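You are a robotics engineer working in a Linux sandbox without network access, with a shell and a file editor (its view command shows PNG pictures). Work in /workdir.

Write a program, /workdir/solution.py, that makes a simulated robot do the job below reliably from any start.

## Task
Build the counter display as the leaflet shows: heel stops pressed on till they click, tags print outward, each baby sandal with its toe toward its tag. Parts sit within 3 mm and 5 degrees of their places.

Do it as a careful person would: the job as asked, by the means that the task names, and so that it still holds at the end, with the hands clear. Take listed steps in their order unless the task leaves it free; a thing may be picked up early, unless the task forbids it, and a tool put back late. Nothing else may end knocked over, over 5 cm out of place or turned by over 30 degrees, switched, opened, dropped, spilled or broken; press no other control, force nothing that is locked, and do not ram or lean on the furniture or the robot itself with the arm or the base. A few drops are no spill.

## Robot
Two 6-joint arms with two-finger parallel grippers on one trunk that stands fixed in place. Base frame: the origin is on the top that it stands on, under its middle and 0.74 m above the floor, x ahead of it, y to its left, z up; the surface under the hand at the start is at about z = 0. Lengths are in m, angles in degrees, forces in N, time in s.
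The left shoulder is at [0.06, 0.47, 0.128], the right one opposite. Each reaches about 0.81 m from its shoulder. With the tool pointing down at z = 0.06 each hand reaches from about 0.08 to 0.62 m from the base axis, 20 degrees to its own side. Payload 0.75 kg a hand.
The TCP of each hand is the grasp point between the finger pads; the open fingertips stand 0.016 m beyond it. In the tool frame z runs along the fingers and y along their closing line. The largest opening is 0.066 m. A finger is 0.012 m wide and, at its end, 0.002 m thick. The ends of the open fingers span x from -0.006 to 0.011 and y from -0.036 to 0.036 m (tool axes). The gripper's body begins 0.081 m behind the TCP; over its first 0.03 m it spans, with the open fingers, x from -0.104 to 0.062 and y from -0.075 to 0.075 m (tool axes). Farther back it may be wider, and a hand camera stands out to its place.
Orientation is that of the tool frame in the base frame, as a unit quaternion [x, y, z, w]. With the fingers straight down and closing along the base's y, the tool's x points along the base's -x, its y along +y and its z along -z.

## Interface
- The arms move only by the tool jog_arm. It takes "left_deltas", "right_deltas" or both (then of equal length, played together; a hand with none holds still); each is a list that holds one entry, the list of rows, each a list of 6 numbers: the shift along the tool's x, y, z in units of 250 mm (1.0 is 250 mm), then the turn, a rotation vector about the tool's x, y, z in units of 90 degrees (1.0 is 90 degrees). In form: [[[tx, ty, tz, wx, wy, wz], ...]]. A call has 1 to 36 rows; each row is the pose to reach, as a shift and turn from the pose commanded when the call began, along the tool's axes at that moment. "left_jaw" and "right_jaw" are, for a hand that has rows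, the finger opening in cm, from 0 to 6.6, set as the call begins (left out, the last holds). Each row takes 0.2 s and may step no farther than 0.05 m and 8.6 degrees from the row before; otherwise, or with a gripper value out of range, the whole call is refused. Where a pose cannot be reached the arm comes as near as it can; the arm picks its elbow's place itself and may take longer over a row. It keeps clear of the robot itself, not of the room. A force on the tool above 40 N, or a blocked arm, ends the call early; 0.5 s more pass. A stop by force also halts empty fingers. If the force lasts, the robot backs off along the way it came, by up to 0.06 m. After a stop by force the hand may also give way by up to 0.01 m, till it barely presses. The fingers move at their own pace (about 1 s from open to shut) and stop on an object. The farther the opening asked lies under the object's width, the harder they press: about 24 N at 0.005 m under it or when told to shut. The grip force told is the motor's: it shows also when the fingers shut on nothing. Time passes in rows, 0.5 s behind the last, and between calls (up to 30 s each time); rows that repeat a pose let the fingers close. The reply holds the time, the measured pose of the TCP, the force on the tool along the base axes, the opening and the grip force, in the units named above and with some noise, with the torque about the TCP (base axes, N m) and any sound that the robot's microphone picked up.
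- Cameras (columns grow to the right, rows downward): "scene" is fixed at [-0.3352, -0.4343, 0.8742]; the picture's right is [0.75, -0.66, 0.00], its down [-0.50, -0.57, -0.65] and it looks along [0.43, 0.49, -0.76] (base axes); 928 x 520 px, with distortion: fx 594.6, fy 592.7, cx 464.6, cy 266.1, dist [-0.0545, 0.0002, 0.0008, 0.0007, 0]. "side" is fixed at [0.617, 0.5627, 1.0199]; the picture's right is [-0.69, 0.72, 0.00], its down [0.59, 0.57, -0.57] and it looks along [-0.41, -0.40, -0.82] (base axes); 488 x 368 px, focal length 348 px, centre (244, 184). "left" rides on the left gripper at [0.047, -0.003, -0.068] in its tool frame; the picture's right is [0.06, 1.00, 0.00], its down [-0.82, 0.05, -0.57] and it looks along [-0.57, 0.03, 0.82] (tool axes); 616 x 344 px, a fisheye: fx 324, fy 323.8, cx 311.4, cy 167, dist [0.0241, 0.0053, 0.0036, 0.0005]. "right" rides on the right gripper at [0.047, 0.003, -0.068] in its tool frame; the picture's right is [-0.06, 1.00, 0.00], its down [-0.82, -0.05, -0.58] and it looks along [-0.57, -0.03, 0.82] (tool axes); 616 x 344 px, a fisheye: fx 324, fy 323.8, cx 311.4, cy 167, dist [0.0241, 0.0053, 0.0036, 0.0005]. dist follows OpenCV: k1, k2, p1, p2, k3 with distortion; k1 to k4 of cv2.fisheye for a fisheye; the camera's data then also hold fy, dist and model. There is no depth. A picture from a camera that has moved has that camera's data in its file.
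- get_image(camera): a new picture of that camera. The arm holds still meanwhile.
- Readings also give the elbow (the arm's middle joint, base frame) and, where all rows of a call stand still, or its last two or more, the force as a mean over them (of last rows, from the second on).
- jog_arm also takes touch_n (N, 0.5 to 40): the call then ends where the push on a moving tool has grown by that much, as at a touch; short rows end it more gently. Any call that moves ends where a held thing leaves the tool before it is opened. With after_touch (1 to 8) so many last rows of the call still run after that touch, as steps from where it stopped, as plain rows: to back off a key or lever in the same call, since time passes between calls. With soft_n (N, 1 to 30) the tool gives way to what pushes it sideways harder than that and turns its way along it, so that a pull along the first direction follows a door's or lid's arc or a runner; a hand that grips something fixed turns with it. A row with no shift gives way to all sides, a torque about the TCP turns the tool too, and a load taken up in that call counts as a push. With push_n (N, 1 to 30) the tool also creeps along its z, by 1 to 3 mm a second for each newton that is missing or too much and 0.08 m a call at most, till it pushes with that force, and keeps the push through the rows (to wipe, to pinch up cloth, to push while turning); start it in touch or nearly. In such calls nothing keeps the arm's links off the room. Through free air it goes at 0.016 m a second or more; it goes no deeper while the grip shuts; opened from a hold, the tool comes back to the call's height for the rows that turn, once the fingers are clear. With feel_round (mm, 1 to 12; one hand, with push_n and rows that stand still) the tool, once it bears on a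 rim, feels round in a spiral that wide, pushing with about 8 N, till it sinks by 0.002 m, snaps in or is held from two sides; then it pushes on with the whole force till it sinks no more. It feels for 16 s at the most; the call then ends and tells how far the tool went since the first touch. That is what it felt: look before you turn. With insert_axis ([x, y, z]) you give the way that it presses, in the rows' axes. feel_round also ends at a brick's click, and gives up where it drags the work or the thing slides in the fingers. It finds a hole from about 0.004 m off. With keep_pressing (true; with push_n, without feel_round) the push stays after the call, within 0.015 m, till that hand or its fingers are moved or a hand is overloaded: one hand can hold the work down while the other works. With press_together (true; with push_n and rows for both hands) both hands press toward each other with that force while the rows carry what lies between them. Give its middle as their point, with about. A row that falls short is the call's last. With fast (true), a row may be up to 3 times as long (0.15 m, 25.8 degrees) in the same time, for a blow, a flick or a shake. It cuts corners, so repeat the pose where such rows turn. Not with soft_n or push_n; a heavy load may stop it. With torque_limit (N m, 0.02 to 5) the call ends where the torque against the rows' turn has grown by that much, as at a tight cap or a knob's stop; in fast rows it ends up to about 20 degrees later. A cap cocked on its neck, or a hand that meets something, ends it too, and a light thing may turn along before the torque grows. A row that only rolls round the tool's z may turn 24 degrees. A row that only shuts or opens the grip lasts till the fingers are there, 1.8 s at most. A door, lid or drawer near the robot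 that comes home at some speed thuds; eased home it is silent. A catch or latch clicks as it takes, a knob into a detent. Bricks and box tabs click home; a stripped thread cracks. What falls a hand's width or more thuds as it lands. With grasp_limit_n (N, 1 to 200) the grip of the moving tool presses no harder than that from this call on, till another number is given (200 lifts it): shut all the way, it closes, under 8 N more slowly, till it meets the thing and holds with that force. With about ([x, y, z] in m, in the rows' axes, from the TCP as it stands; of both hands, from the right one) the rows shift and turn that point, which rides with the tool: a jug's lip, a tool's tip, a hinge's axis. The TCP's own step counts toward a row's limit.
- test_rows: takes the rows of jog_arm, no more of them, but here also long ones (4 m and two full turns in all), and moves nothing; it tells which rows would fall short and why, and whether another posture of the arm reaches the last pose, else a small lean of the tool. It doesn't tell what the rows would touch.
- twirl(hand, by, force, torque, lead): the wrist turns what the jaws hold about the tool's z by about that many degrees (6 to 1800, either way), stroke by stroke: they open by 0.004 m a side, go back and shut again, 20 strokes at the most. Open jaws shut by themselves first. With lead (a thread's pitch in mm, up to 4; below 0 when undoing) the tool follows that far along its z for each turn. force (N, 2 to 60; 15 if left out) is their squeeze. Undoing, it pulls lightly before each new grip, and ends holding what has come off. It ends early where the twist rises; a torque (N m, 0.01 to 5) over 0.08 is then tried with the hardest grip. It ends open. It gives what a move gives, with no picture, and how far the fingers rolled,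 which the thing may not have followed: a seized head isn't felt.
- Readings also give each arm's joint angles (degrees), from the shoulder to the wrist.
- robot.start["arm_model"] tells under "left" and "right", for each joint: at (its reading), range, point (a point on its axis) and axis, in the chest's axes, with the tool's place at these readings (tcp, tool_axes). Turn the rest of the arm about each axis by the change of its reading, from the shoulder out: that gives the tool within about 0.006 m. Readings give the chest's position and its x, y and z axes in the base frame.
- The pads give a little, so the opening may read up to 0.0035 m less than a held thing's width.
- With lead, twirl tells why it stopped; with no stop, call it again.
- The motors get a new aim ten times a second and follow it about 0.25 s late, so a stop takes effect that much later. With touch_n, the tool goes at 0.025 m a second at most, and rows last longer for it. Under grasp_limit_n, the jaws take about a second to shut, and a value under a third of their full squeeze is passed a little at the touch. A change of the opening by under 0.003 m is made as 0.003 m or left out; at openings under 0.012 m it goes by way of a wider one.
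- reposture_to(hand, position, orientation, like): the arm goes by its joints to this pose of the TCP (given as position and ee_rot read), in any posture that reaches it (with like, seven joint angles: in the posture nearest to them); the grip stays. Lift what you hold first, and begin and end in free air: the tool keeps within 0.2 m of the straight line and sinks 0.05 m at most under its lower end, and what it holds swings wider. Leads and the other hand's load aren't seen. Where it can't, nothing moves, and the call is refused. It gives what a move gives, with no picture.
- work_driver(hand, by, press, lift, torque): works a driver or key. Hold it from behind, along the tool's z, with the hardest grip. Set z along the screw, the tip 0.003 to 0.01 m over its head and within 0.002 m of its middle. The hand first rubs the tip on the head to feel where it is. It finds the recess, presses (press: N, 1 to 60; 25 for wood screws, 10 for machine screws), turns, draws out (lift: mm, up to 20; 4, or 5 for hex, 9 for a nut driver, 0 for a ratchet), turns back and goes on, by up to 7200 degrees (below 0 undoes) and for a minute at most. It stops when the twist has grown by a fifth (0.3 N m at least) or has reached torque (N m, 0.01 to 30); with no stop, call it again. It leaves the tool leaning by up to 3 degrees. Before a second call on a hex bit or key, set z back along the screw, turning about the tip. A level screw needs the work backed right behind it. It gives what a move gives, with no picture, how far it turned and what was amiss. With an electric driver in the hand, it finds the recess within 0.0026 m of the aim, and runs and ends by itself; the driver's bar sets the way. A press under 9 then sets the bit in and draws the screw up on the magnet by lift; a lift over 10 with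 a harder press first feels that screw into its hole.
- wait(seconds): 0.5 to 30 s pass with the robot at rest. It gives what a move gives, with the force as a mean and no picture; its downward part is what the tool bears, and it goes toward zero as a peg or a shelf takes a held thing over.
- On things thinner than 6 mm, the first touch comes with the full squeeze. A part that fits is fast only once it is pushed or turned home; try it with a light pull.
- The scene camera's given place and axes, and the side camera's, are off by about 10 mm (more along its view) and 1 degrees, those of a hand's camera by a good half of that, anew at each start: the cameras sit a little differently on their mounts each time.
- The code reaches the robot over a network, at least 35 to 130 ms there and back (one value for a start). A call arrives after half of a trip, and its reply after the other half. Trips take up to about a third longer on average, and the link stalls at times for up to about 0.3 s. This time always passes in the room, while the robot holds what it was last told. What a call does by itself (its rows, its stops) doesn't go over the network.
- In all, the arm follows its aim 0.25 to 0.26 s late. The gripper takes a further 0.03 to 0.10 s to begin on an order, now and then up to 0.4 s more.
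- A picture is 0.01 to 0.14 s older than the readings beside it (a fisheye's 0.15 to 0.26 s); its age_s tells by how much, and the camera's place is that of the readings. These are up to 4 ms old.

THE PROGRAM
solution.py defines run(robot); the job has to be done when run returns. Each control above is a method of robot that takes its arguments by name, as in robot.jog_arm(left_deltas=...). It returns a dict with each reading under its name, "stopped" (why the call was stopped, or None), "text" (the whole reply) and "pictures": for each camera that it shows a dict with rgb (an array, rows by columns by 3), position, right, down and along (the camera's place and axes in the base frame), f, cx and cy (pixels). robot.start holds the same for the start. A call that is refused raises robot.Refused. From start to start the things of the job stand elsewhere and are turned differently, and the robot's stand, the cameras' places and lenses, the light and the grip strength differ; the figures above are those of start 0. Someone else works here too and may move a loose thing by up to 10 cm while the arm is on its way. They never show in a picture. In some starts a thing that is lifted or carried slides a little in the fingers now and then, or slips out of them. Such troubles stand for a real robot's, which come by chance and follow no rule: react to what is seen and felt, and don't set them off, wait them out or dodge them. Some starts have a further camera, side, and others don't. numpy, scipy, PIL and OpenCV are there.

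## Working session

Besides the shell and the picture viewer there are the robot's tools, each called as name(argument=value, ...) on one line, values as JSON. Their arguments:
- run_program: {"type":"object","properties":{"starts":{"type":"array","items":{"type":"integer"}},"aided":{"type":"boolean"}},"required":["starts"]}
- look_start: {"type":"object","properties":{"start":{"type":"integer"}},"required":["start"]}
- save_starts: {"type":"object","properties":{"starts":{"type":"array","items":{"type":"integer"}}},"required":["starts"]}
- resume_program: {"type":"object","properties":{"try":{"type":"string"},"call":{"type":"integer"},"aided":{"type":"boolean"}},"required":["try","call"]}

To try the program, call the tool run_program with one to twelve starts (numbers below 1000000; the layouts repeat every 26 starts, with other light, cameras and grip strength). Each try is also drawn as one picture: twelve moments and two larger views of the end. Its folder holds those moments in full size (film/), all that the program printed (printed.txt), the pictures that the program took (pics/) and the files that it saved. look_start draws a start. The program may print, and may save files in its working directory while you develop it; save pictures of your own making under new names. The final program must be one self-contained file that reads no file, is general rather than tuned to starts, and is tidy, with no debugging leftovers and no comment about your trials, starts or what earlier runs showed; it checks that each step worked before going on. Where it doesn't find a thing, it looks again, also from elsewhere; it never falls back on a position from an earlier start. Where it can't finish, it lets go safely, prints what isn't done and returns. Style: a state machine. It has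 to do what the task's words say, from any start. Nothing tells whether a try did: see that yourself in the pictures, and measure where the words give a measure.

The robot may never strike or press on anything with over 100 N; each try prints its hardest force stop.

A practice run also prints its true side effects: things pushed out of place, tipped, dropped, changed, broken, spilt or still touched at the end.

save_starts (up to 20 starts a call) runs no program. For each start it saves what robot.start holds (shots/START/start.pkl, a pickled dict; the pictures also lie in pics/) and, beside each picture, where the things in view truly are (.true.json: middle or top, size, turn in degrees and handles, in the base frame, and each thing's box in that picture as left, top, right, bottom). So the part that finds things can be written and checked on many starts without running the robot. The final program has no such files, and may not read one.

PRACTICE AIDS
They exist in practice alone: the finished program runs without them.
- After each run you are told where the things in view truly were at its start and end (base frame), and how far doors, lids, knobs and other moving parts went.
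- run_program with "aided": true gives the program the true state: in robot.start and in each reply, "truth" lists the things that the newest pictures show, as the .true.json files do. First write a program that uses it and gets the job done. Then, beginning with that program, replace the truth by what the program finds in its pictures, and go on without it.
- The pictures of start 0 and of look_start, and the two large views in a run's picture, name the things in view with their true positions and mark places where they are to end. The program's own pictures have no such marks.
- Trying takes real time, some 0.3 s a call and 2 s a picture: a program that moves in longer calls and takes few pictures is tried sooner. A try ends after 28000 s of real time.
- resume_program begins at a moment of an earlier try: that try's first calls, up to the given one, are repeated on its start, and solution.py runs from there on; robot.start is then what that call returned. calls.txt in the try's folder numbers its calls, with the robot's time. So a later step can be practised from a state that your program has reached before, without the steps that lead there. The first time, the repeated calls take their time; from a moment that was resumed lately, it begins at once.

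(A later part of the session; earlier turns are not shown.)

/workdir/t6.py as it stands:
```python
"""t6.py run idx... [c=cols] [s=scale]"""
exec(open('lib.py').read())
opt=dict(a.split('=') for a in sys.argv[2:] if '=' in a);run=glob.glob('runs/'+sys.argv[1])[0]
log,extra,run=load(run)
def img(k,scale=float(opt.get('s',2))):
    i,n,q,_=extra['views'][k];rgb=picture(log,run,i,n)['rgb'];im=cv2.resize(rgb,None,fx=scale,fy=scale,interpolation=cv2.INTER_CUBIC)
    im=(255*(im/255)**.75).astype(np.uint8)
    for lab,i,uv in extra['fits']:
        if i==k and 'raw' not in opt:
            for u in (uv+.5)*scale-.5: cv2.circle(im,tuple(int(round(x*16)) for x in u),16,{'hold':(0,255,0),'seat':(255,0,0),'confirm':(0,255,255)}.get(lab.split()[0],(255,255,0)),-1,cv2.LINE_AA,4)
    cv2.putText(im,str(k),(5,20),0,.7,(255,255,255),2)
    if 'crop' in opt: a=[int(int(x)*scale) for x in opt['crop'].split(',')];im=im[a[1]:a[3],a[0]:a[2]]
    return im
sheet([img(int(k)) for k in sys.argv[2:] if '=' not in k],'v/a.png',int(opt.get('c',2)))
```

```bash
cd /workdir && cat src/d_parts.py && cat src/i_finding.py
```

```text
# ---------------------------------------------------------------- the plate

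PLATE_TOP = 0.024
COLUMNS = (0.085, 0.0, -0.085)
PEG_ROWS = (0.07, -0.03)
SLOT_ROW = -0.097
PEG_HEIGHT = 0.014


def round_outline(eye, radius, bottom, top, feature, n, x=0.0, y=0.0, weight=1.0):
    """The silhouette of a cylinder along z: its bottom rim, its top rim and its sides."""
    towards = np.arctan2(eye[1] - y, eye[0] - x)
    width = np.arccos(min(1.0, radius / max(np.hypot(eye[0] - x, eye[1] - y), 1e-6)))
    edges = []
    for z, end in ((bottom, -1), (top, 1)):
        span = (width, 2 * np.pi - width) if end * (eye[2] - z) > 0 else (-width, width)
        count = int(radius * (span[1] - span[0]) / (3.5 * MM) + 1.5) * (span[1] - span[0] > 0.6)
        rim = arc((x, y, z), radius, towards + np.linspace(*span, count + 2)[1:-1], feature, weight)
        edges.append(rim._replace(outward=rim.outward + end * Z))
    for a in (towards + width, towards - width) if width > 0.3 else ():
        out = rot_z(a) @ X
        edges.append(straight((x, y, bottom) + radius * out, (x, y, top) + radius * out, n, out, feature, weight))
    return edges


def plate_outline(eye):
    """The plate in its own frame, which lies on the table under its middle with the slots toward -x."""
    edges = rounded_rectangle(0.11475, 0.12975, 0.012, PLATE_TOP - 0.0006, 0.008, "light")
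    for y in COLUMNS:
        for out, half, length, n in ((X, 0.0052, 0.02, 8), (-X, 0.0052, 0.02, 8), (Y, 0.0228, 0.003, 2), (-Y, 0.0228, 0.003, 2)):
            middle, along = np.array([SLOT_ROW, y, PLATE_TOP - 0.0006]) + half * out, np.cross(Z, out)
            middle[2] -= 0.5 * MM * ((eye - middle) @ out < 0)
            edges.append(straight(middle - length * along, middle + length * along, n, -out, "light"))
        for x in PEG_ROWS:
            edges += round_outline(eye, 0.00485, PLATE_TOP + 0.002, PLATE_TOP + 0.011, "dark", 3, x, y, weight=0.5)[2:]
    return edges


PLATE_SOLIDS = [box((-0.115, -0.13, 0), (0.115, 0.13, PLATE_TOP))] + [
    cylinder(0.005, PLATE_TOP, PLATE_TOP + PEG_HEIGHT, x, y) for x in PEG_ROWS for y in COLUMNS]


# ---------------------------------------------------------------- the loose parts
# Each part's frame lies under its middle and has the plate's axes once the part is in its place.

def only(stretch, keep):
    return Edge(stretch.points[keep], stretch.along[keep], stretch.outward[keep], stretch.feature, stretch.weight)


def beside(eye, edges, solid):
    """The edges without the points that are seen before or behind the solid."""
    space = Space([solid])
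    return [only(e, space.depth(eye, unit(e.points - eye), 0.5 * MM) > 1) for e in edges]


# A way to pinch a part: the point between the pads, how far down the fingers it lies, the turn of the
# closing line from y, the part's width there, the hand's tilts about that line, and a cost.
Pinch = namedtuple("Pinch", "point depth turn width tilts cost")


class Kind:
    """What all kinds of part share. A rest is a pose in which the part can lie on the table; the
    fingers keep above the height `floor` on it; it sinks by `engage` onto or into its seat. Its outline
    is good to `roughness`. In its seat it may be off by `leeway` (sideways, in height, in turn); `slips`
    are the ways in which it may sit badly, and `swings` are large turns that it may take in the fingers."""

    is_round, has_mark, least_support, least_paint = False, False, 0.6, 0.5
    roughness, rests, swings = 0.0, [pose()], ()
    leeway, slips = (4.5 * MM, 5 * MM, 6 * DEG), [pose()]
    just_placed = spread(3 * MM, np.array([1, 2, 3]) * DEG)

    def paints(self):
        return [self.paint] * len(self.solids)

    def held_outline(self, eye):
        return self.outline(eye)


class Post(Kind):
    family, paint, is_round, radius = "post", "wood", True, 0.013
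    floor, engage, just_placed = 0.005, PEG_HEIGHT, spread(3 * MM, np.array([0.3, 0.3, 3]) * DEG)

    def __init__(self, name, length):
        self.name, self.length = name, length
        self.solids = [cylinder(self.radius, 0, length), cylinder(0.005, length, length + 0.008)]
        self.rests = [pose(), pose((-length / 2, 0, self.radius), rot_y(90 * DEG))]
        self.pinches = [Pinch((0, 0, length - drop), 0.004, 0, 0.026, range(-60, 61, 15), cost)
                        for drop, cost in ((min(0.03, 0.4 * length), 0), (0.008, 1))]

    def outline(self, eye):
        body = round_outline(eye, 0.01285, 0.0003, self.length - 0.0004, "warmth", int(self.length / 0.005))
        tenon = round_outline(eye, 0.0049, self.length, self.length + 0.0068, "warmth", 3)[1:]
        return beside(eye, body, self.solids[1]) + beside(eye, tenon, self.solids[0])


class Shelf(Kind):
    family, name, paint, has_mark = "shelf", "shelf", "wood", True
    thickness, pin, pin_top = 0.008, 0.075, 0.017
    solids = [box((-0.088, -0.029, 0), (0.088, 0.029, thickness)), cylinder(0.003, thickness, pin_top, pin)]
    floor, engage = 0.0015, 0.008
    leeway, slips = (4 * MM, 3.5 * MM, 3.2 * DEG), [pose(), pose(Z * 0.0045, rot_y(4.3 * DEG)), pose(Z * 0.0045, rot_y(-4.3 * DEG))]
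    pinches = [Pinch((x, 0, 0.004), 0.01, 0, 0.058, range(-30, 31, 10), (x / 0.02) ** 2) for x in (0, -0.02, 0.02, -0.045, 0.045, -0.068, 0.068)]

    def outline(self, eye):
        edges = []
        for e in rounded_rectangle(0.0879, 0.02895, 0.01, self.thickness, 0.0065, "warmth"):
            facing = (unit(eye - e.points) * e.outward).sum(1) > 0.2
            edges += [only(e, ~facing), only(e, facing)._replace(feature="light")]
        for x in (-0.05, 0.05):
            rim = arc((x, 0, self.thickness), 0.0053, np.arange(0, 360, 30) * DEG, "light", sense=-1)
            facing = (unit(eye - rim.points) * rim.outward).sum(1) > 0.1
            edges += [only(rim, facing), only(rim, ~facing)._replace(feature="warmth", weight=0.5)]
        return edges

    def outline_with_pin(self, eye):
        return self.outline(eye) + round_outline(eye, 0.0029, self.thickness + MM, self.pin_top - 0.0005, "coolness", 4, self.pin)[1:]

    def mark(self, view, T, occluders):
        """Evidence that the pin stands at the end where this pose has it, and the most that this view could give."""
        evidence = clarity = 0.0
        for end in (1, -1):
            head = apply(T, [(end * self.pin, 0, self.pin_top - MM)])
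            ray = unit(head[0] - view.eye) @ T[:3, :3]
            behind = np.array([end * self.pin, 0]) + ray[:2] * (self.pin_top - self.thickness) / max(-ray[2], 0.1)
            patch = view.project(head + MM * np.array([(0, 0, 0), X, -X, Y, -Y]) @ T[:3, :3].T)
            if np.all(abs(behind) < (0.084, 0.024)) and view.is_clear(patch).all() and not occluders.hides(view.eye, head)[0]:
                grey = 1 - 2 * ramp(view.sample(view.feature("warmth"), patch).min(), 0.4, 0.65)
                weight = min(2.0, (0.3 / norm(head[0] - view.eye)) ** 2)
                evidence, clarity = evidence + end * grey * weight, clarity + weight
        return evidence, clarity


class Stop(Kind):
    family, name, paint, is_round, radius, length = "stop", "heel stop", "black", True, 0.01, 0.022
    least_paint, solids = 0.3, [cylinder(radius, 0, length)]
    rests = [pose(), pose((-length / 2, 0, radius), rot_y(90 * DEG))]
    floor, engage, swings = 0.003, 0.009, (-24 * DEG, -12 * DEG, 12 * DEG, 24 * DEG)
    pinches = [Pinch((0, 0, 0.013), 0.005, 0, 0.02, tilts, cost) for tilts, cost in ((range(-50, 11, 10), 0), (range(20, 51, 10), 3))]

    def outline(self, eye):
        """The glossy bevel round the top mirrors the surroundings, so the flat top stands in for it."""
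        edges = round_outline(eye, 0.0095, 0.001, 0.0195, "dark", 6)
        edges[1] = round_outline(eye, 0.0083, 0, self.length, "dark", 1)[1]
        return edges

    def held_outline(self, eye):
        """From close by the near rim of the top shows too, which tells how the stop leans."""
        edges = round_outline(eye, 0.00962, 0.0008, 0.0195, "dark", 6)
        edges[1] = round_outline(eye, 0.008, 0, self.length, "dark", 1)[1]
        rim = arc((0, 0, self.length), 0.008, np.arctan2(eye[1], eye[0]) + np.linspace(-60, 60, 7) * DEG, "light")
        return edges + [rim] * bool(eye[2] > self.length + 0.006)


class Tag(Kind):
    """A small slab with its print toward -x."""

    family, has_mark = "tag", True
    solids = [box((-0.0045, -0.022, 0), (0.0045, 0.022, 0.034))]
    rests = [pose(), pose((-0.017, 0, 0.0045), rot_y(90 * DEG))]
    floor, engage, rounding = 0.012, 0.008, 0.0011
    pinches = [Pinch((0, 0, 0.026), 0.006, 0, 0.044, range(-60, 61, 10), 0), Pinch((0, 0, 0.026), 0.006, 90 * DEG, 0.009, range(-45, 46, 15), 0)]

    def __init__(self, colour):
        self.name, self.paint = colour + " tag", colour

    def outline(self, eye):
        """The silhouette of the rounded edges, without the faces that are seen so flat that they mirror the surroundings."""
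        middle, half = self.solids[0].T[:3, 3], self.solids[0].half - self.rounding
        faces = [(a, unit(eye - middle - a * half) @ a > 0.18) for a in np.r_[np.eye(3), -np.eye(3)]]
        edges = []
        for (a, a_shows), (b, b_shows) in itertools.product(faces, faces):
            if a @ b == 0 and a_shows and not b_shows:
                centre, reach = middle + (a + b) * half, np.cross(a, b) * (half - 0.3 * MM)
                centre += self.rounding * unit(np.cross(eye - centre, reach)) * np.sign(np.cross(eye - centre, reach) @ (a + b))
                edges.append(straight(centre - reach, centre + reach, int(norm(reach) / 0.002) + 1, a + b, self.paint + "ness"))
        return edges

    def mark(self, view, T, occluders):
        """Evidence that the print is on the face where this pose has it, and the most that this view could give."""
        towards = apply(inverse(T), view.eye) - Z * 0.017
        frontal, face = abs(unit(towards)[0]), np.sign(towards[0])
        clarity = min(2.0, (frontal / norm(towards)) ** 2 / 2) * ramp(frontal, 0.25, 0.45)
        y, z = (axis.ravel() for axis in np.meshgrid(np.arange(-17, 18), np.arange(5, 30)))
        points = apply(T, np.c_[np.full(len(y), face * 4.5), y, z] * MM)
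        uv = view.project(points)
        clear = view.is_clear(uv) & ~occluders.hides(view.eye, points)
        if clarity < 0.2 or clear.mean() < 0.7:
            return 0.0, 0.0
        text = (z >= 23) | ((z >= 13) & (abs(y) <= 11))
        terms = np.c_[text, np.ones(len(y)), y, z][clear]
        brighter = np.linalg.lstsq(terms, view.sample(view.feature("lightness"), uv)[clear], rcond=None)[0][0]
        return face * (1 - 2 * ramp(brighter, 0.02, 0.1)) * clarity, clarity


class Sandal(Kind):
    """A sole with its toe toward -x, arched bands over it and a strap round the heel."""

    family, least_support, roughness = "sandal", 0.45, 0.7 * MM
    half_length, sole_top, floor, engage, leeway = 0.0675, 0.0107, 0.0025, 0.0, (1.8 * MM, 4 * MM, 3 * DEG)
    pinches = [Pinch((0.012, 0.0012, 0.006), 0.01, 0, 0.035, range(-40, 41, 10), 0), Pinch((-0.03, 0, 0.006), 0.01, 0, 0.044, range(-40, 41, 10), 12)]
    just_placed = spread(np.array([3, 3, 0.3]) * MM, np.array([0.2, 0.2, 3]) * DEG)
    SQUASH = np.array([1, 0.86, 1])
    STATIONS = np.linspace(-90, 90, 11) * DEG
    LEFT = CubicSpline(STATIONS, np.array([0, 6.6, 17.1, 21.7, 22.9, 19.4, 17.9, 17.2, 14.6, 8.8, -0.3]) * MM)
    RIGHT = CubicSpline(STATIONS, np.array([0, -10, -20.1, -22.5, -22.1, -15.1, -13.6, -15.5, -14.4, -8.4, -0.3]) * MM)

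    def __init__(self, colour, bands, heel_height):
        """Each band is given in mm: where its left and right feet stand, its width and its height."""
        self.name, self.paint = colour + " sandal", colour
        stations = np.linspace(-90, 90, 31) * DEG
        x = self.half_length * np.sin(stations)
        self.sole = np.c_[np.r_[x, x[-2::-1]], np.r_[self.RIGHT(stations), self.LEFT(stations[-2::-1])], np.full(61, self.sole_top)]
        self.ribbons = [self.band(*np.array(band) * MM) for band in bands]
        around = np.linspace(-90, 90, 13) * DEG
        loop = np.vstack([[22, -15], np.c_[34 + 28.4 * np.cos(around), 0.2 + 14.9 * np.sin(around)], [22, 15.4]])
        loop = np.c_[loop, heel_height + 0.165 * (loop[:, 0] - 36)] * MM
        self.ribbons.append((loop + Z * 0.0032, loop - Z * 0.0032))
        for foot, head in ((15.8, 14.4), (-14.8, -14)):
            upright = line((44.8, foot, 10.8), (44.8, head, heel_height), 5) * MM
            self.ribbons.append((upright + X * 0.0031, upright - X * 0.0031))
        top = max(rail[:, 2].max() for ribbon in self.ribbons for rail in ribbon)
        self.solids = [box((-0.0675, -0.023, 0), (-0.005, 0.023, self.sole_top)), box((-0.005, -0.016, 0), (0.0675, 0.019, self.sole_top)),
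                       box((-0.05, -0.021, self.sole_top), (-0.01, 0.021, 0.031)), box((-0.005, -0.015, self.sole_top), (0.033, 0.018, top)),
                       box((0.033, -0.015, self.sole_top), (0.063, 0.016, (heel_height + 7) * MM))]

    def paints(self):
        return ["wood"] * 2 + [self.paint] * 3

    def band(self, left, right, width, height):
        angles, middle, rails = np.linspace(2, 178, 19) * DEG, (left + right) / 2, []
        for side in (1, -1):
            x = middle + (left - right) / 2 * np.cos(angles) + side * width / 2
            a, b = self.LEFT(np.arcsin(x / self.half_length)), self.RIGHT(np.arcsin(x / self.half_length))
            rise = height + 0.325 * (x - middle) - self.sole_top
            rails.append(np.c_[x, (a + b) / 2 + ((a - b) / 2 - 0.0004) * np.cos(angles), self.sole_top + rise * np.sin(angles) ** 0.95])
        return rails

    def outline(self, eye):
        ahead = unit(Z * 0.02 - eye)
        across = unit(np.cross(ahead, (0.3, 0.2, 1)))
        axes = np.c_[across, np.cross(ahead, across), ahead]

        def pixels(points):
            local = (points - eye) @ axes
            return np.clip(local[..., :2] / np.maximum(local[..., 2:], 0.005) * norm(eye) * 1500 + 200, 0, 399)

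        def is_bare(points):
            u, v = np.round(pixels(points)).astype(int).T
            return straps[v, u] == 0

        def sideways(points, along, outward):
            side = np.cross(unit(points - eye), along)
            lean = (unit(side) * outward).sum(1)
            return unit(side) * np.sign(lean)[:, None], (abs(lean) > 0.15) & (norm(side) > 0.3)

        straps = np.zeros((400, 400), np.uint8)
        for a, b in self.ribbons:
            for quad in pixels(np.stack([a[1:], a[:-1], b[:-1], b[1:]], 1)):
                cv2.fillConvexPoly(straps, (quad * 16).astype(np.int32), 1, shift=4)
        points, along = (self.sole[1:] + self.sole[:-1]) / 2, unit(np.diff(self.sole, axis=0))
        outward = np.cross(along, Z)
        points[(unit(eye - points) * outward).sum(1) > 0.05, 2] = 0.0012
        side, keep = sideways(points, along, outward)
        edges = [only(edge(points, along, outward, "warmth", 0.7), keep & is_bare(points + side * 2 * MM) & is_bare(points - side * 2 * MM))]
        for rail, other in (pair for ribbon in self.ribbons for pair in (ribbon, ribbon[::-1])):
            points, along = (rail[1:] + rail[:-1]) / 2, unit(np.diff(rail, axis=0))
            face = unit(np.cross(along, (rail - other)[1:]))
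            side, keep = sideways(points, along, np.cross(face, along))
            keep &= is_bare(points + side * 1.5 * MM) & is_bare(points + side * 2.5 * MM)
            points = points + 0.8 * MM * face * np.sign((face * side).sum(1))[:, None]
            edges.append(only(edge(points, along, side, self.paint + "ness"), keep))
        return edges

    def held_outline(self, eye):
        """The soft sandal is narrower while it is squeezed."""
        return [e._replace(points=e.points * self.SQUASH) for e in self.outline(eye / self.SQUASH)]


POSTS = [Post("short post", 0.04), Post("medium post", 0.075), Post("tall post", 0.11)]
SHELF, STOP = Shelf(), Stop()
TAGS = [Tag(colour) for colour in ("red", "blue", "green")]
SANDALS = [Sandal("red", [(-36.3, -36.1, 21.2, 25.4), (21.9, 11, 21.3, 51.4)], 38.3),
           Sandal("blue", [(-44, -44.1, 11.1, 22.5), (-26.6, -26.5, 12.1, 28.7), (0.3, 16.3, 13.8, 45.6), (16.2, -1.9, 14.1, 43.8)], 33.2),
           Sandal("green", [(-42.5, -13.6, 13.1, 30.3), (-14, -43.2, 14, 32.3), (23.2, 13.7, 11.3, 51.4)], 36.2)]


# ---------------------------------------------------------------- finding the parts

LEVELS = (0.007, 0.016, 0.028)
PAINTS = ("wood", "red", "green", "blue", "black")
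ROUGHLY_ON_TABLE = spread([8 * MM, 8 * MM, 0.7 * MM], np.array([0.1, 0.1, 10]) * DEG)
DROPPED = spread([8 * MM, 8 * MM, 4 * MM], np.array([3, 3, 10]) * DEG)


class Thing:
    """A part and where it is believed to be. Its seat is its place in the display, once it is there."""

    def __init__(self, kind, T):
        self.kind, self.T, self.seat, self.evidence, self.failed_grips = kind, T, None, 0.0, []
        self.is_judged, self.has_clicked, self.placings, self.studies = False, False, 0, 0

    def solids(self):
        return placed(self.T, self.kind.solids)

    def middle(self):
        return apply(self.T, self.kind.solids[0].T[:3, 3]) if self.kind.family != "sandal" else apply(self.T, Z * 0.02)

    def sits_well(self, T):
        """Whether the part lies near enough to this pose; the demand eases with each placing."""
        miss, (sideways, height, turn) = abs(difference(self.T, T)), np.array(self.kind.leeway) * (0.9 + 0.1 * self.placings)
        return norm(miss[:2]) < sideways and miss[2] < height and miss[3:5 if self.kind.is_round else 6].max() < turn

    def needs_study(self):
        return self.kind.has_mark and self.evidence < 1.9 and self.studies < 2

    def weigh_mark(self, view, occluders):
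        """Adds what a view tells about the part's front and back; tells whether that turned it round."""
        if self.kind.has_mark:
            self.evidence += self.kind.mark(view, self.T, occluders)[0]
        turned = self.evidence < 0
        if turned:
            self.T, self.evidence = self.T @ pose(turn=rot_z(np.pi)), -self.evidence
        return turned


def space_of(things, more=()):
    return Space([solid for thing in things for solid in thing.solids()] + list(more))


def body_points(kind):
    """Points well inside a part's solids that show its main paint."""
    corners = np.array(list(itertools.product((-0.5, 0.5), (-0.5, 0.5), (-0.7, -0.25, 0.25, 0.7))))
    if kind.family == "sandal":
        return np.vstack([((a + b) / 2)[4:-4] for a, b in kind.ribbons[:-3]])
    return apply(kind.solids[0].T, corners * kind.solids[0].half)


def paint_share(kind, T, views, occluders):
    """How much of a part at this pose shows its paint, and how much of it is in view."""
    points, painted, seen = apply(T, body_points(kind)), 0.0, 0
    for view in views:
        uv = view.project(points)
        clear = view.is_clear(uv) & ~(occluders + view.robot_shape).hides(view.eye, points)
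        painted, seen = painted + view.sample(view.feature(kind.paint), uv)[clear].sum(), seen + clear.sum()
    return painted / max(seen, 1), seen / len(points)


def best_views(views, place, occluders, count):
    """The views that show a place nearest and least hidden."""
    points, ranks = place + 0.02 * np.array([X, -X, Y, -Y, Z]), []
    for view in views:
        clear = view.is_clear(view.project(points))
        if clear.any():
            clear &= ~(occluders + view.robot_shape).hides(view.eye, points)
        ranks.append(clear.mean() ** 2 / norm(place - view.eye))
    return [views[k] for k in np.argsort(ranks)[::-1][:count] if ranks[k] > 0.3]


class PaintMaps:
    """For each paint and level over the ground, the share of the views that see this paint there."""

    def __init__(self, views, hiding, ground):
        self.ground = ground.T[2, 3] + ground.half[2]
        self.is_over = Space([ground]).distances(GRID.reshape(-1, 3) + Z * self.ground).reshape(GRID.shape[:2]) < MM
        self.maps = np.zeros((len(LEVELS),) + GRID.shape[:2] + (len(PAINTS),), np.float32)
        self.weight = np.zeros((len(LEVELS),) + GRID.shape[:2], np.float32)
        for view in views:
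            depth = view.depth_image(hiding + view.robot_shape, 2 * MM)
            distance = norm(GRID - view.eye)
            worth = (view.eye[2] > 0.3 * distance) / np.maximum(distance, 0.2) ** 2
            paints = np.dstack([view.feature(paint) for paint in PAINTS])
            for k, z in enumerate(LEVELS):
                image, clear = from_above(view, paints, self.ground + z, depth)
                self.maps[k] += image * (clear * worth)[..., None]
                self.weight[k] += clear * worth
        self.maps /= self.weight[..., None] + 1e-6
        self.weight = (self.weight > 0).astype(np.float32)

    def guesses(self, kind, rest, count):
        """The poses at which a part in this rest fits the maps best."""
        size = int(max(norm(apply(rest @ s.T, s.half * [1, 1, k])[:2]) for s in kind.solids for k in (1, -1)) / CELL) + 6
        cells = np.stack(np.meshgrid(*[np.arange(-size, size + 1) * CELL] * 2, [0.0], indexing="ij"), -1).reshape(-1, 3)
        upright = rest[2, 2] > 0.9
        yaws = [0.0] if kind.is_round and upright else np.arange(0, 180 if kind.has_mark and upright else 360, 10) * DEG
        scores = []
        for yaw in yaws:
            space = Space(placed(pose(turn=rot_z(yaw)) @ rest, kind.solids))
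            terms = {1: [0, 0], -1: [0, 0]}
            for k, z in enumerate(LEVELS):
                distances = space.distances(cells + Z * z)
                for paint in set(kind.paints()):
                    inside = ramp(distances[np.array(kind.paints()) == paint].min(0), 1.5 * MM, -1.5 * MM)
                    ring = ramp(abs(distances.min(0) - 0.009), 0.006, 0.003)
                    for sign, kernel in ((1, inside), (-1, ring)) if inside.sum() > 2 else ():
                        kernel = kernel.reshape(2 * size + 1, -1).astype(np.float32)
                        terms[sign][0] += cv2.filter2D(self.maps[k, ..., PAINTS.index(paint)], -1, kernel)
                        terms[sign][1] += 0.8 * cv2.filter2D(self.weight[k], -1, kernel) + 0.2 * kernel.sum()
            scores.append(sum(sign * total / area for sign, (total, area) in terms.items()))
        best, turn = np.max(scores, 0), np.argmax(scores, 0)
        peaks = np.argwhere((best >= cv2.dilate(best, np.ones((5, 5)))) & (best > 0.12) & self.is_over)
        peaks = sorted(map(tuple, peaks), key=lambda at: -best[at])[:count]
        return [pose(GRID[at] + Z * self.ground, rot_z(yaws[turn[at]])) @ rest for at in peaks]


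def merit(kind, fit):
    return (fit.matched - kind.least_support * fit.expected) / (fit.expected + 15)


def is_still_there(thing, views, occluders):
    """Whether the views show the part where it is believed to be, or cannot tell; follows a loose one that has shifted a little."""
    kind, near = thing.kind, best_views([view for view in views if norm(view.eye - thing.middle()) < 0.45], thing.middle(), occluders, 3)
    painted, in_view = paint_share(kind, thing.T, near, occluders)
    if in_view < 0.7:
        return True
    fit = fit_outline(near, kind.outline, thing.T, ROUGHLY_ON_TABLE if thing.T[2, 3] < PLATE_TOP else DROPPED, (4, 2, 2), occluders)
    note("   still", kind.name, "%.0f/%.0f paint %.2f view %.1f" % (fit.matched, fit.expected, painted, in_view), difference(fit.T, thing.T) / np.repeat([MM, DEG], 3))  # dev
    if thing.seat is not None:
        return painted > kind.least_paint / 3 or support(fit) > 0.4
    if merit(kind, fit) > 0 and norm(fit.T[:3, 3] - thing.T[:3, 3]) > 3 * MM:
        thing.T = fit.T
    return support(fit) > 0.7 * kind.least_support and painted > kind.least_paint / 2


def find_near(views, kind, T, occluders):
    """Seeks a part that has been dropped onto this pose; None if it is not there."""
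    near = best_views(views, Thing(kind, T).middle(), occluders, 3)
    starts = [shifted(T @ slip, 0.007 * way) for slip in kind.slips for way in (0 * X, X, -X, Y, -Y, Z)]
    fits = [fit_outline(near, kind.outline, start, DROPPED, (10, 6, 3, 2), occluders) for start in starts if near]
    fit = max(fits, key=partial(merit, kind), default=None)
    if fit is None or merit(kind, fit) < 0.05 or paint_share(kind, fit.T, near, occluders)[0] < kind.least_paint:
        return None
    return Thing(kind, fit.T)


def find_parts(views, wanted, known, fixed, ground=TABLE, fallen=False):
    """Seeks parts of the wanted kinds (a list with repeats) on top of a solid, among the known things and fixed solids."""
    found, wanted = [], list(wanted)
    maps = PaintMaps(views, space_of(known, fixed), ground)
    for family in ("shelf", "sandal", "post", "tag", "stop"):
        occluders, options = space_of(known + found, fixed), []
        for kind in dict.fromkeys(kind for kind in wanted if kind.family == family):
            count = 16 if family == "post" else 3 + 2 * wanted.count(kind)
            for T in (T for rest in kind.rests[:None if fallen else 1] for T in maps.guesses(kind, rest, count)):
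                for start in [T] + [T @ pose(turn=rot_z(np.pi))] * (family == "sandal"):
                    thing = Thing(kind, start)
                    near = best_views(views, thing.middle(), occluders, 5)
                    if near and occluders.gap(apply(start, body_points(kind))) > -2 * MM and paint_share(kind, start, near, occluders)[0] > kind.least_paint / 2:
                        thing.T = fit_outline(near, kind.outline, start, ROUGHLY_ON_TABLE, (8, 5, 3, 2), occluders).T
                        options.append((thing, near))
        while options:
            occluders, rated = space_of(known + found, fixed), []
            for thing, near in options:
                if thing.kind in wanted and occluders.gap(apply(thing.T, body_points(thing.kind))) > 0:
                    fit = fit_outline(near, thing.kind.outline, thing.T, ROUGHLY_ON_TABLE, (2,), occluders)
                    thing.T, painted = fit.T, paint_share(thing.kind, fit.T, near, occluders)[0]
                    rated.append((merit(thing.kind, fit) * (painted > thing.kind.least_paint), thing, near))
            rated.sort(key=lambda entry: -entry[0])
            if not rated or rated[0][0] <= 0:
                break
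            _, thing, near = rated[0]
            found.append(thing)
            wanted.remove(thing.kind)
            options = [entry[1:] for entry in rated[1:]]
    for thing in found:
        occluders = space_of([other for other in known + found if other is not thing], fixed)
        for view in views:
            thing.weigh_mark(view, occluders + view.robot_shape)
    return found
```

```bash
cd /workdir && grep -n "" runs/027_start116/notes.txt | grep -v "miss \|down\|sink\|still" | sed -n '1,400p' | cut -c1-190 | grep -n -i "shelf\|stop\|press\|trouble\|seat\|set " | head -90
```

```text
8:12:122 t218   seat v36 22/24 [ 0.3  0.5  0.2  0.  -0.   0. ]
9:18:129 t227   set [ 0.6  0.6 -1.2  0.  -0.1  0.1] [-0.1, -0.1, 11.1] 31.6
10:19:133 t231   seat v37 28/28 [ 0.2  0.4  0.2  0.  -0.   0.1]
18:31:149 t258   seat v40 48/48 [-0.2 -0.1 -0.2 -0.  -0.  -0. ]
19:36:155 t266   set [ 0.5 -0.9  0.7 -0.2 -0.  -0.1] [0.7, -2.6, 11.0] 32.3
20:37:160 t271   seat v41 75/75 [-0.  -0.3  0.2 -0.  -0.  -0.1]
28:49:176 t303   seat v44 28/28 [ 0.6 -0.1  0.4  0.   0.  -0.1]
29:59:187 t316   set [ 0.5 -0.4  0.7  0.2  0.   0.1] [-0.5, -0.2, 9.2] 32.0
30:60:191 t321   seat v45 40/40 [ 0.3 -0.6  0.4 -0.   0.  -0.1]
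38:72:206 t352   seat v48 67/67 [-0.2 -0.1 -0.4 -0.   0.   0.1]
39:80:215 t363   set [ 0.6 -0.2 -0.2  0.2 -0.4 -0.2] [-2.9, 1.2, 10.7] 31.9
40:81:219 t367   seat v49 92/92 [ 0.1 -0.   0.2 -0.   0.   0. ]
48:93:235 t401   seat v52 0/0 [0. 0. 0. 0. 0. 0.]
49:108:250 t419   set [ 3.1 -2.3 14.3 -0.7  0.   0.5] [-2.9, 5.5, 9.0] 32.1
51:110:253 t422   seat v53 0/0 [0. 0. 0. 0. 0. 0.]
52:115:259 t430   set [-0.1 -0.5  0.2 -0.1  0.  -0. ] [0.0, -1.5, 1.7] 32.1
53:116:263 t434   seat v54 22/23 [ 0.1 -0.1  0.   0.   0.  -0.1]
61:128:279 t468   seat v57 29/29 [-0.  -0.1 -0.  -0.   0.   0. ]
62:136:288 t480   set [-0.  -0.8 -0.3 -0.1  0.   0.4] [0.0, -1.1, 5.8] 32.4
63:137:293 t485   seat v58 70/70 [-0.1 -0.1  0.1 -0.   0.  -0.1]
65:139:293 t485 MOVE shelf (327.5 100.9 0.0 | -0.0 0.1 -4.3) -> shelf in the left column left tilt 10 10 open 66 cost 0.1 0.1
69:147:305 t505 MOVE shelf (327.3 103.6 35.6 | 0.5 0.6 -4.3) -> shelf in the left column left tilt 10 10 open 66 cost 0.1 0.1
71:149:308 t510   seat v61 5/5 [ 0.6  0.1  0.3  0.  -0.  -0. ]
72:160:320 t524   set [ 1.3 -1.1  0.8 -0.5 -0.1 -0.1] [4.1, -9.6, 4.3] 31.7
73:161:325 t529   seat v62 27/27 [ 0.5  0.3  0.3  0.  -0.  -0. ]
74:162:325 t529   verify shelf v62 48/52 [ 0.8 -1.3  0.3  0.1  0.5  0.1]
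75:163:325 t529 MOVE shelf (217.1 191.0 -0.0 | 0.1 0.0 0.1) -> relay (112.0 124.0 0.0 | 0.0 0.0 90.0) left tilt 10 10 open 66 cost 0.3 0.0
79:171:336 t547 MOVE shelf (214.8 192.5 38.9 | 0.5 -0.3 0.5) -> relay (112.0 124.0 0.0 | 0.0 0.0 90.0) left tilt 10 10 open 66 cost 0.3 0.0
82:177:347 t562 MOVE shelf (111.5 125.0 0.6 | -0.0 -0.0 90.1) -> shelf in the middle column right tilt 10 10 open 66 cost 0.1 0.1
86:185:360 t584 MOVE shelf (110.0 123.1 31.6 | 0.0 1.3 89.9) -> shelf in the middle column right tilt 10 9 open 66 cost 0.1 0.1
88:187:363 t592   seat v69 11/11 [ 0.   0.  -0.   0.  -0.  -0.1]
89:198:375 t606   set [ 0.7  0.5  0.8  0.1 -0.2 -0. ] [3.6, 5.5, 4.7] 31.7
90:199:379 t610   seat v70 17/17 [ 0.6  0.2  0.2 -0.  -0.   0. ]
91:200:379 t610   verify shelf v70 45/50 [ 0.5  0.4  0.1 -0.1  0.1 -0.1]
92:201:379 t610 MOVE shelf (147.1 309.5 0.0 | -0.1 0.1 -170.7) -> relay (136.0 112.0 0.0 | 0.0 0.0 75.0) left tilt 20 20 open 66 cost 0.3 2.4
96:209:391 t627 MOVE shelf (146.5 312.4 40.3 | -0.9 -0.7 -170.1) -> relay (136.0 112.0 0.0 | 0.0 0.0 75.0) left tilt 20 20 open 66 cost 0.3 2.4
99:216:404 t646 MOVE shelf (137.5 113.8 0.3 | -0.0 -0.1 74.8) -> shelf in the right column right tilt 10 10 open 66 cost 0.0 0.1
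103:224:417 t668 MOVE shelf (138.7 113.4 36.4 | -0.1 0.8 74.7) -> shelf in the right column right tilt 10 10 open 66 cost 0.0 0.1
105:226:420 t675   seat v77 0/0 [0. 0. 0. 0. 0. 0.]
106:235:430 t688   set [ 0.6  1.   0.7  0.3 -0.3  0.2] [4.4, 5.2, 3.4] 31.4
107:236:434 t692   seat v78 2/2 [ 0.7 -0.   0.3 -0.  -0.   0. ]
108:237:434 t692   verify shelf v78 44/50 [ 0.9  1.   0.8 -0.1  0.2  0. ]
109:238:434 t692 MOVE heel stop (333.8 -471.1 2.7 | -0.0 -0.0 0.0) -> heel stop in the left column right tilt 10 10 open 34 cost 0.0 0.0
113:246:445 t708 MOVE heel stop (332.4 -471.8 43.0 | 0.1 0.3 -0.4) -> heel stop in the left column right tilt 10 10 open 34 cost 0.0 0.0
115:248:451 t719   seat v81 20/26 [ 0.  -0.2 -0.5 -0.   0.   0. ]
117:253:457 t725   set [-0.7 -1.4  3.3 -0.2  0.4 -0.1] [-1.7, -1.2, 2.6] 2.9
118:254:461 t729   seat v83 22/24 [ 0.3 -0.2 -0.1  0.   0.  -0.1]
119:255:461 t729   verify heel stop v83 26/30 [-0.3 -0.1  0.4 -0.2  0.  -0. ]
120:256:461 t729 PRESS right (38.6 3.0 34.5 | -161.1 0.0 -90.0) 0.11875164548925472
121:257:464 t734   seat v84 34/40 [-1.1 -1.1  0.8  0.  -0.  -0.1]
122:263:471 t744   press [ 1.5 -0.1  0.4 -0.3 -0.6 -0.1] [-2.1, -3.1, 12.3] [-0.01, -0.2, 0.02] 0.0657
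123:264:472 t745   press [ 1.8 -0.2  0.3 -0.4 -0.4 -0.1] [-0.6, -2.1, 18.0] [-0.14, -0.43, 0.0] 0.0657
124:265:473 t746   press [ 1.7 -0.2  0.4 -0.4 -0.3 -0.2] [1.8, 3.4, 23.8] [-0.25, -0.32, -0.03] 0.0659
126:267:474 t748   press [ 1.3 -0.7 -0.3 -0.4  0.3  0. ] [0.2, 0.2, 27.2] [0.02, -0.66, 0.07] 0.0653
127:268:477 t750   seat v85 38/44 [-1.3 -0.9  0.9 -0.  -0.   0.1]
128:269:477 t750   verify heel stop v85 30/30 [ 0.9  0.3 -0.6  0.2 -1.   0. ]
129:270:477 t750   seat v85 0/0 [0. 0. 0. 0. 0. 0.]
130:271:477 t750   verify shelf v85 36/46 [-0.2 -0.9  1.3 -0.3  1.3  0.6]
131:272:477 t750 MOVE heel stop (410.8 -328.6 -0.7 | 0.0 -0.0 -5.7) -> heel stop in the middle column right tilt 0 0 open 34 cost 0.0 0.0
135:280:488 t768 MOVE heel stop (410.5 -329.1 41.6 | 0.0 0.0 24.0) -> heel stop in the middle column right tilt 0 1 open 34 cost 0.0 0.0
137:282:492 t776   seat v88 18/20 [ 0.6  0.8  0.4  0.  -0.   0. ]
139:289:500 t785   set [-0.4 -0.5  1.5 -0.8  0.7 -0.1] [-4.3, -5.4, -1.7] 2.7
140:290:504 t789   seat v90 22/24 [ 0.5  0.4 -0.3  0.   0.  -0.1]
141:291:504 t789   verify heel stop v90 24/30 [-0.6 -0.   2.4  0.7 -1.8  0.2]
142:292:504 t789 PRESS right (38.6 3.0 34.5 | -161.1 0.0 -90.0) 0.11887207091147588
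143:293:507 t793   seat v91 30/40 [-0.9  0.2  0.9 -0.   0.  -0.2]
144:300:515 t804   press [ 1.9  1.5  0.7 -0.4 -0.1 -0.1] [-1.8, -3.2, 12.0] [-0.04, -0.41, 0.06] 0.0661
145:301:516 t805   press [ 2.   1.2  0.4 -0.4 -0.  -0. ] [-0.6, -1.1, 19.6] [-0.23, -0.44, -0.01] 0.0661
147:303:517 t806   press [ 1.1  0.5 -0.2 -0.6  0.5  0.1] [-2.3, -3.7, 20.0] [0.06, -0.63, 0.06] 0.0661
148:304:520 t809   seat v92 31/40 [-0.9 -0.2  1.3  0.  -0.   0.1]
149:305:520 t809   verify heel stop v92 29/30 [ 0.9  0.6 -1.3  0.3  0.1  0. ]
150:306:520 t809   seat v92 0/0 [0. 0. 0. 0. 0. 0.]
151:307:520 t809   verify shelf v92 36/42 [-0.3 -0.3  1.8  0.2  1.5  0.3]
152:308:520 t809 MOVE heel stop (251.5 -472.7 3.2 | 0.0 -0.0 0.0) -> heel stop in the right column right tilt 10 10 open 34 cost 0.0 0.0
156:316:531 t826 MOVE heel stop (252.2 -473.2 42.4 | -0.2 -2.4 0.1) -> heel stop in the right column right tilt 10 13 open 34 cost 0.0 0.0
158:318:535 t833   seat v95 16/21 [-0.8  1.3  0.  -0.  -0.   0. ]
160:323:541 t839   set [ 0.1  0.2  9.7  3.7 -6.8  0.1] [-3.9, -3.1, 0.6] 2.5
163:326:548 t845 MOVE heel stop (395.1 -182.0 182.2 | -0.4 -22.4 30.1) -> relay (124.0 -164.0 0.0 | 0.0 0.0 90.0) right tilt 36 36 open 34 cost 0.0 0.1
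166:332:559 t863 MOVE heel stop (125.1 -165.2 -0.8 | -0.0 0.1 90.0) -> heel stop in the right column right tilt 0 0 open 34 cost 0.0 0.0
170:340:570 t876 MOVE heel stop (124.5 -166.1 40.8 | -0.2 0.4 74.9) -> heel stop in the right column right tilt 0 0 open 34 cost 0.0 0.0
172:342:574 t884   seat v103 14/20 [ 2.1  2.8  1.   0.  -0.   0. ]
174:349:582 t893   set [ 1.5  0.7 -1.4  4.2 -7.7  0.1] [-5.1, -4.1, -1.2] 0.1
177:352:588 t898 MOVE heel stop (402.4 -178.1 177.7 | -0.4 -33.8 30.1) -> heel stop in the right column right tilt 35 35 open 34 cost 0.0 0.5
179:354:592 t905   seat v107 9/24 [-0.   1.8 -0.2 -0.   0.   0.3]
181:360:599 t912   set [ 1.2  0.6  5.6 -0.5 -0.  -0. ] [-2.7, -0.6, 0.7] 4.2
182:361:603 t916   seat v109 28/36 [ 4.7  2.3  1.6 -0.   0.   1. ]
183:362:603 t916   verify heel stop v109 0/14 [0. 0. 0. 0. 0. 0.]
184:363:603 t916 TROUBLE the heel stop in the right column is not there
186:374:622 t946 gone heel stop (393.5 -184.9 141.9 | 0.0 -0.0 -0.1)
187:376:622 t946 at seat heel stop in the right column None
```

```bash
cd /workdir && sed -n 305,380p runs/027_start116/notes.txt | cut -c1-200; ls runs/027_start116; ls runs/027_start116/film
```

```text
520 t809   verify heel stop v92 29/30 [ 0.9  0.6 -1.3  0.3  0.1  0. ]
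520 t809   seat v92 0/0 [0. 0. 0. 0. 0. 0.]
520 t809   verify shelf v92 36/42 [-0.3 -0.3  1.8  0.2  1.5  0.3]
520 t809 MOVE heel stop (251.5 -472.7 3.2 | 0.0 -0.0 0.0) -> heel stop in the right column right tilt 10 10 open 34 cost 0.0 0.0
523 t816   confirm v93 19/29 [-0.3  0.1 -0.1 -0.  -0.  -0. ]
524 t818   down 31 [ 1.6 -0.6  1.3] 2.5
525 t819   down 22 [-0.1 -0.3  0.6] 2.2
526 t820   down 6 [ 0.1  0.3 -0.4] 3.1
527 t821   down 0 [-0.3  0.2  0.3] 2.1
528 t823   grip 0.0184 31.9 [-1.5  0.7 -1.1]
531 t826   hold + 12 v94 17/20 [-1.9  0.1  3.7 -0.  -2.7 -0. ]
531 t826 MOVE heel stop (252.2 -473.2 42.4 | -0.2 -2.4 0.1) -> heel stop in the right column right tilt 10 13 open 34 cost 0.0 0.0
535 t833   hold + 18 v95 18/21 [-0.2 -0.1  0.3 -0.   0.2 -0. ]
535 t833   seat v95 16/21 [-0.8  1.3  0.  -0.  -0.   0. ]
537 t835    miss [0.1 0.1] h 12.8 [ -0.1 -18.9   3.    0.2  -3.7  -1.2]
538 t836    miss [-0.2 -0. ] h 12.1 [  0.  -18.5   3.9   0.1  -3.9  -1.2]
539 t838    sink 16.6 -> -1.2 [-4.9, -5.3, 0.7]
541 t839   hold + 10 v96 20/29 [ 4.9  0.2 -5.4  0.1 -8.3  0. ]
541 t839   set [ 0.1  0.2  9.7  3.7 -6.8  0.1] [-3.9, -3.1, 0.6] 2.5
545 t843   hold + 4 v97 25/28 [  1.    0.   -0.3   0.1 -14.5   0.1]
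548 t845   hold + 22 v98 21/26 [-0.1  0.   0.1  0.1  0.1  0.1]
548 t845 MOVE heel stop (395.1 -182.0 182.2 | -0.4 -22.4 30.1) -> relay (124.0 -164.0 0.0 | 0.0 0.0 90.0) right tilt 36 36 open 34 cost 0.0 0.1
551 t854   hold + 23 v99 25/26 [ 0.5  0.  -0.7  0.  -0.2  0. ]
553 t856    miss [ 0.2 -0.6] h 12.7 [ -0.6 -24.6   2.    0.3  -1.3   3.9]
554 t857    miss [ 0.4 -0.8] h 11.8 [ -0.8 -23.2   2.5  -0.1  -1.5   3.9]
555 t859    sink 10.8 -> 2.6 [-0.8, -1.2, 11.4]
559 t863   confirm v100 21/29 [ 1.1 -1.2 -0.8 -0.1 -0.  -0. ]
559 t863 MOVE heel stop (125.1 -165.2 -0.8 | -0.0 0.1 90.0) -> heel stop in the right column right tilt 0 0 open 34 cost 0.0 0.0
562 t867   confirm v101 23/29 [-0.5  1.9 -0.2  0.  -0.   0. ]
563 t869   down 31 [0.2 0.3 1.1] 2.8
564 t870   down 22 [0.1 0.4 0.1] 3.2
565 t871   down 6 [ 0.1 -2.  -1.2] 1.9
566 t872   down 0 [ 1.2 -1.1 -0.4] 2.4
567 t874   grip 0.0187 32.0 [ 1.5 -1.  -1.1]
570 t876   hold - 10 v102 12/18 [-0.9  0.   1.   0.  -0.8  0. ]
570 t876 MOVE heel stop (124.5 -166.1 40.8 | -0.2 0.4 74.9) -> heel stop in the right column right tilt 0 0 open 34 cost 0.0 0.0
574 t884   hold + 15 v103 14/21 [-0.7  0.2  0.6 -0.1 -0.8  0. ]
574 t884   seat v103 14/20 [ 2.1  2.8  1.   0.  -0.   0. ]
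576 t887    miss [-1.4 -0.7] h 12.5 [  0.1 -18.2   2.8   0.7   0.7  -1. ]
577 t888    miss [-0.4  0.2] h 13.6 [  0.1 -17.5  -0.2   0.9   0.6  -1. ]
578 t889    miss [-0.   0.5] h 13.6 [  0.1 -17.2  -0.7   0.9   0.1  -1.1]
579 t890    sink 18.1 -> 1.2 [-3.1, -2.7, 3.0]
580 t892    sink 1.2 -> -4.8 [-5.5, -4.5, -2.2]
582 t893   hold + 3 v104 8/19 [  1.7  -0.3   1.1   0.1 -10.1   0. ]
582 t893   set [ 1.5  0.7 -1.4  4.2 -7.7  0.1] [-5.1, -4.1, -1.2] 0.1
585 t896   hold + 7 v105 7/19 [ 0.2 -0.1 -0.3  0.1 -0.4  0. ]
588 t898   hold + 8 v106 16/27 [  0.6  -0.   -0.9   0.2 -23.8   0.1]
588 t898 MOVE heel stop (402.4 -178.1 177.7 | -0.4 -33.8 30.1) -> heel stop in the right column right tilt 35 35 open 34 cost 0.0 0.5
592 t905   hold + 6 v107 22/27 [ 1.5  0.1 -1.9 -0.1 -0.3 -0. ]
592 t905   seat v107 9/24 [-0.   1.8 -0.2 -0.   0.   0.3]
594 t907    miss [-0.6 -0.4] h 13.0 [ -0.2 -17.6   0.9   0.2   1.3  -1.8]
595 t908    miss [-0.1  0.1] h 12.5 [ -0.2 -15.   -2.1   1.1   2.6   1.3]
596 t910    miss [0.1 0.1] h 12.5 [ -0.2 -14.9  -2.3   1.1   2.4   1.3]
597 t911    sink 17.0 -> -1.1 [-2.1, -0.9, 1.8]
599 t912   hold + 6 v108 16/27 [ 1.4  0.3 -2.  -0.2 -0.8 -0.1]
599 t912   set [ 1.2  0.6  5.6 -0.5 -0.  -0. ] [-2.7, -0.6, 0.7] 4.2
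603 t916   seat v109 28/36 [ 4.7  2.3  1.6 -0.   0.   1. ]
603 t916   verify heel stop v109 0/14 [0. 0. 0. 0. 0. 0.]
603 t916 TROUBLE the heel stop in the right column is not there
622 t946   plate v113 69/69 [-0.2  0.1  0.1  0.  -0.   0.1]
622 t946    still shelf 78/108 paint 1.00 view 1.4 [-0.5 -0.3 -0.2 -1.3 -0.3  0.2]
622 t946    still shelf 78/124 paint 1.00 view 2.0 [ 0.2 -0.3  1.6 -0.   0.5  0.1]
622 t946    still shelf 50/172 paint 1.00 view 2.2 [ 2.6  1.  -1.6 -2.5 -1.6  2.3]
622 t946    still green sandal 224/300 paint 0.91 view 2.9 [ 0.4  0.2 -0.6 -0.  -0.  -0.5]
622 t946    still blue sandal 279/435 paint 0.97 view 3.0 [ 0.  -0.2  0.7 -0.   0.  -0. ]
622 t946    still red tag 55/57 paint 1.00 view 2.0 [-1.3 -0.3  0.3 -0.  -0.   0.2]
622 t946    still green tag 63/66 paint 1.00 view 1.6 [-0.7  0.2  0.8 -0.  -0.  -0.2]
622 t946    still heel stop 51/51 paint 0.44 view 1.9 [ 1.   0.6 -0.6  0.3 -1.5 -0.2]
622 t946    still heel stop 16/52 paint 0.00 view 1.9 [1.6 1.  0.8 1.3 0.5 0. ]
622 t946 gone heel stop (393.5 -184.9 141.9 | 0.0 -0.0 -0.1)
622 t946    still heel stop 30/30 paint 0.44 view 0.9 [ 0.9  0.8 -1.7  1.6 -1.2 -0. ]
622 t946 at seat heel stop in the right column None
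622 t946 found [('blue tag', '(213.5 -400.4 0.9 | -0.0 0.0 133.9)'), ('heel stop', '(451.4 -181.8 1.4 | 0.0 -0.0 3.0)')]
622 t946 MOVE heel stop (451.4 -181.8 1.4 | 0.0 -0.0 3.0) -> heel stop in the right column right tilt 40 40 open 34 cost 3.7 0.1
625 t956   confirm v115 13/15 [-0.5 -1.2  1.2 -0.  -0.   0. ]
626 t957   down 31 [0.2 0.2 0.4] 2.9
calls.txt
cp
film
film.png
log.pkl
notes.txt
pics
printed.txt
solution.py
00_0s.png
01_53s.png
02_147s.png
03_254s.png
04_495s.png
05_762s.png
06_1048s.png
07_1303s.png
08_1800s.png
09_2236s.png
10_2934s.png
11_3092s.png
```

```bash
cd /workdir && python3 t6.py 027_start116 95 96 97 103 104 105 106 107 108 109 c=2 s=1.3
```

```text
(no output)
```

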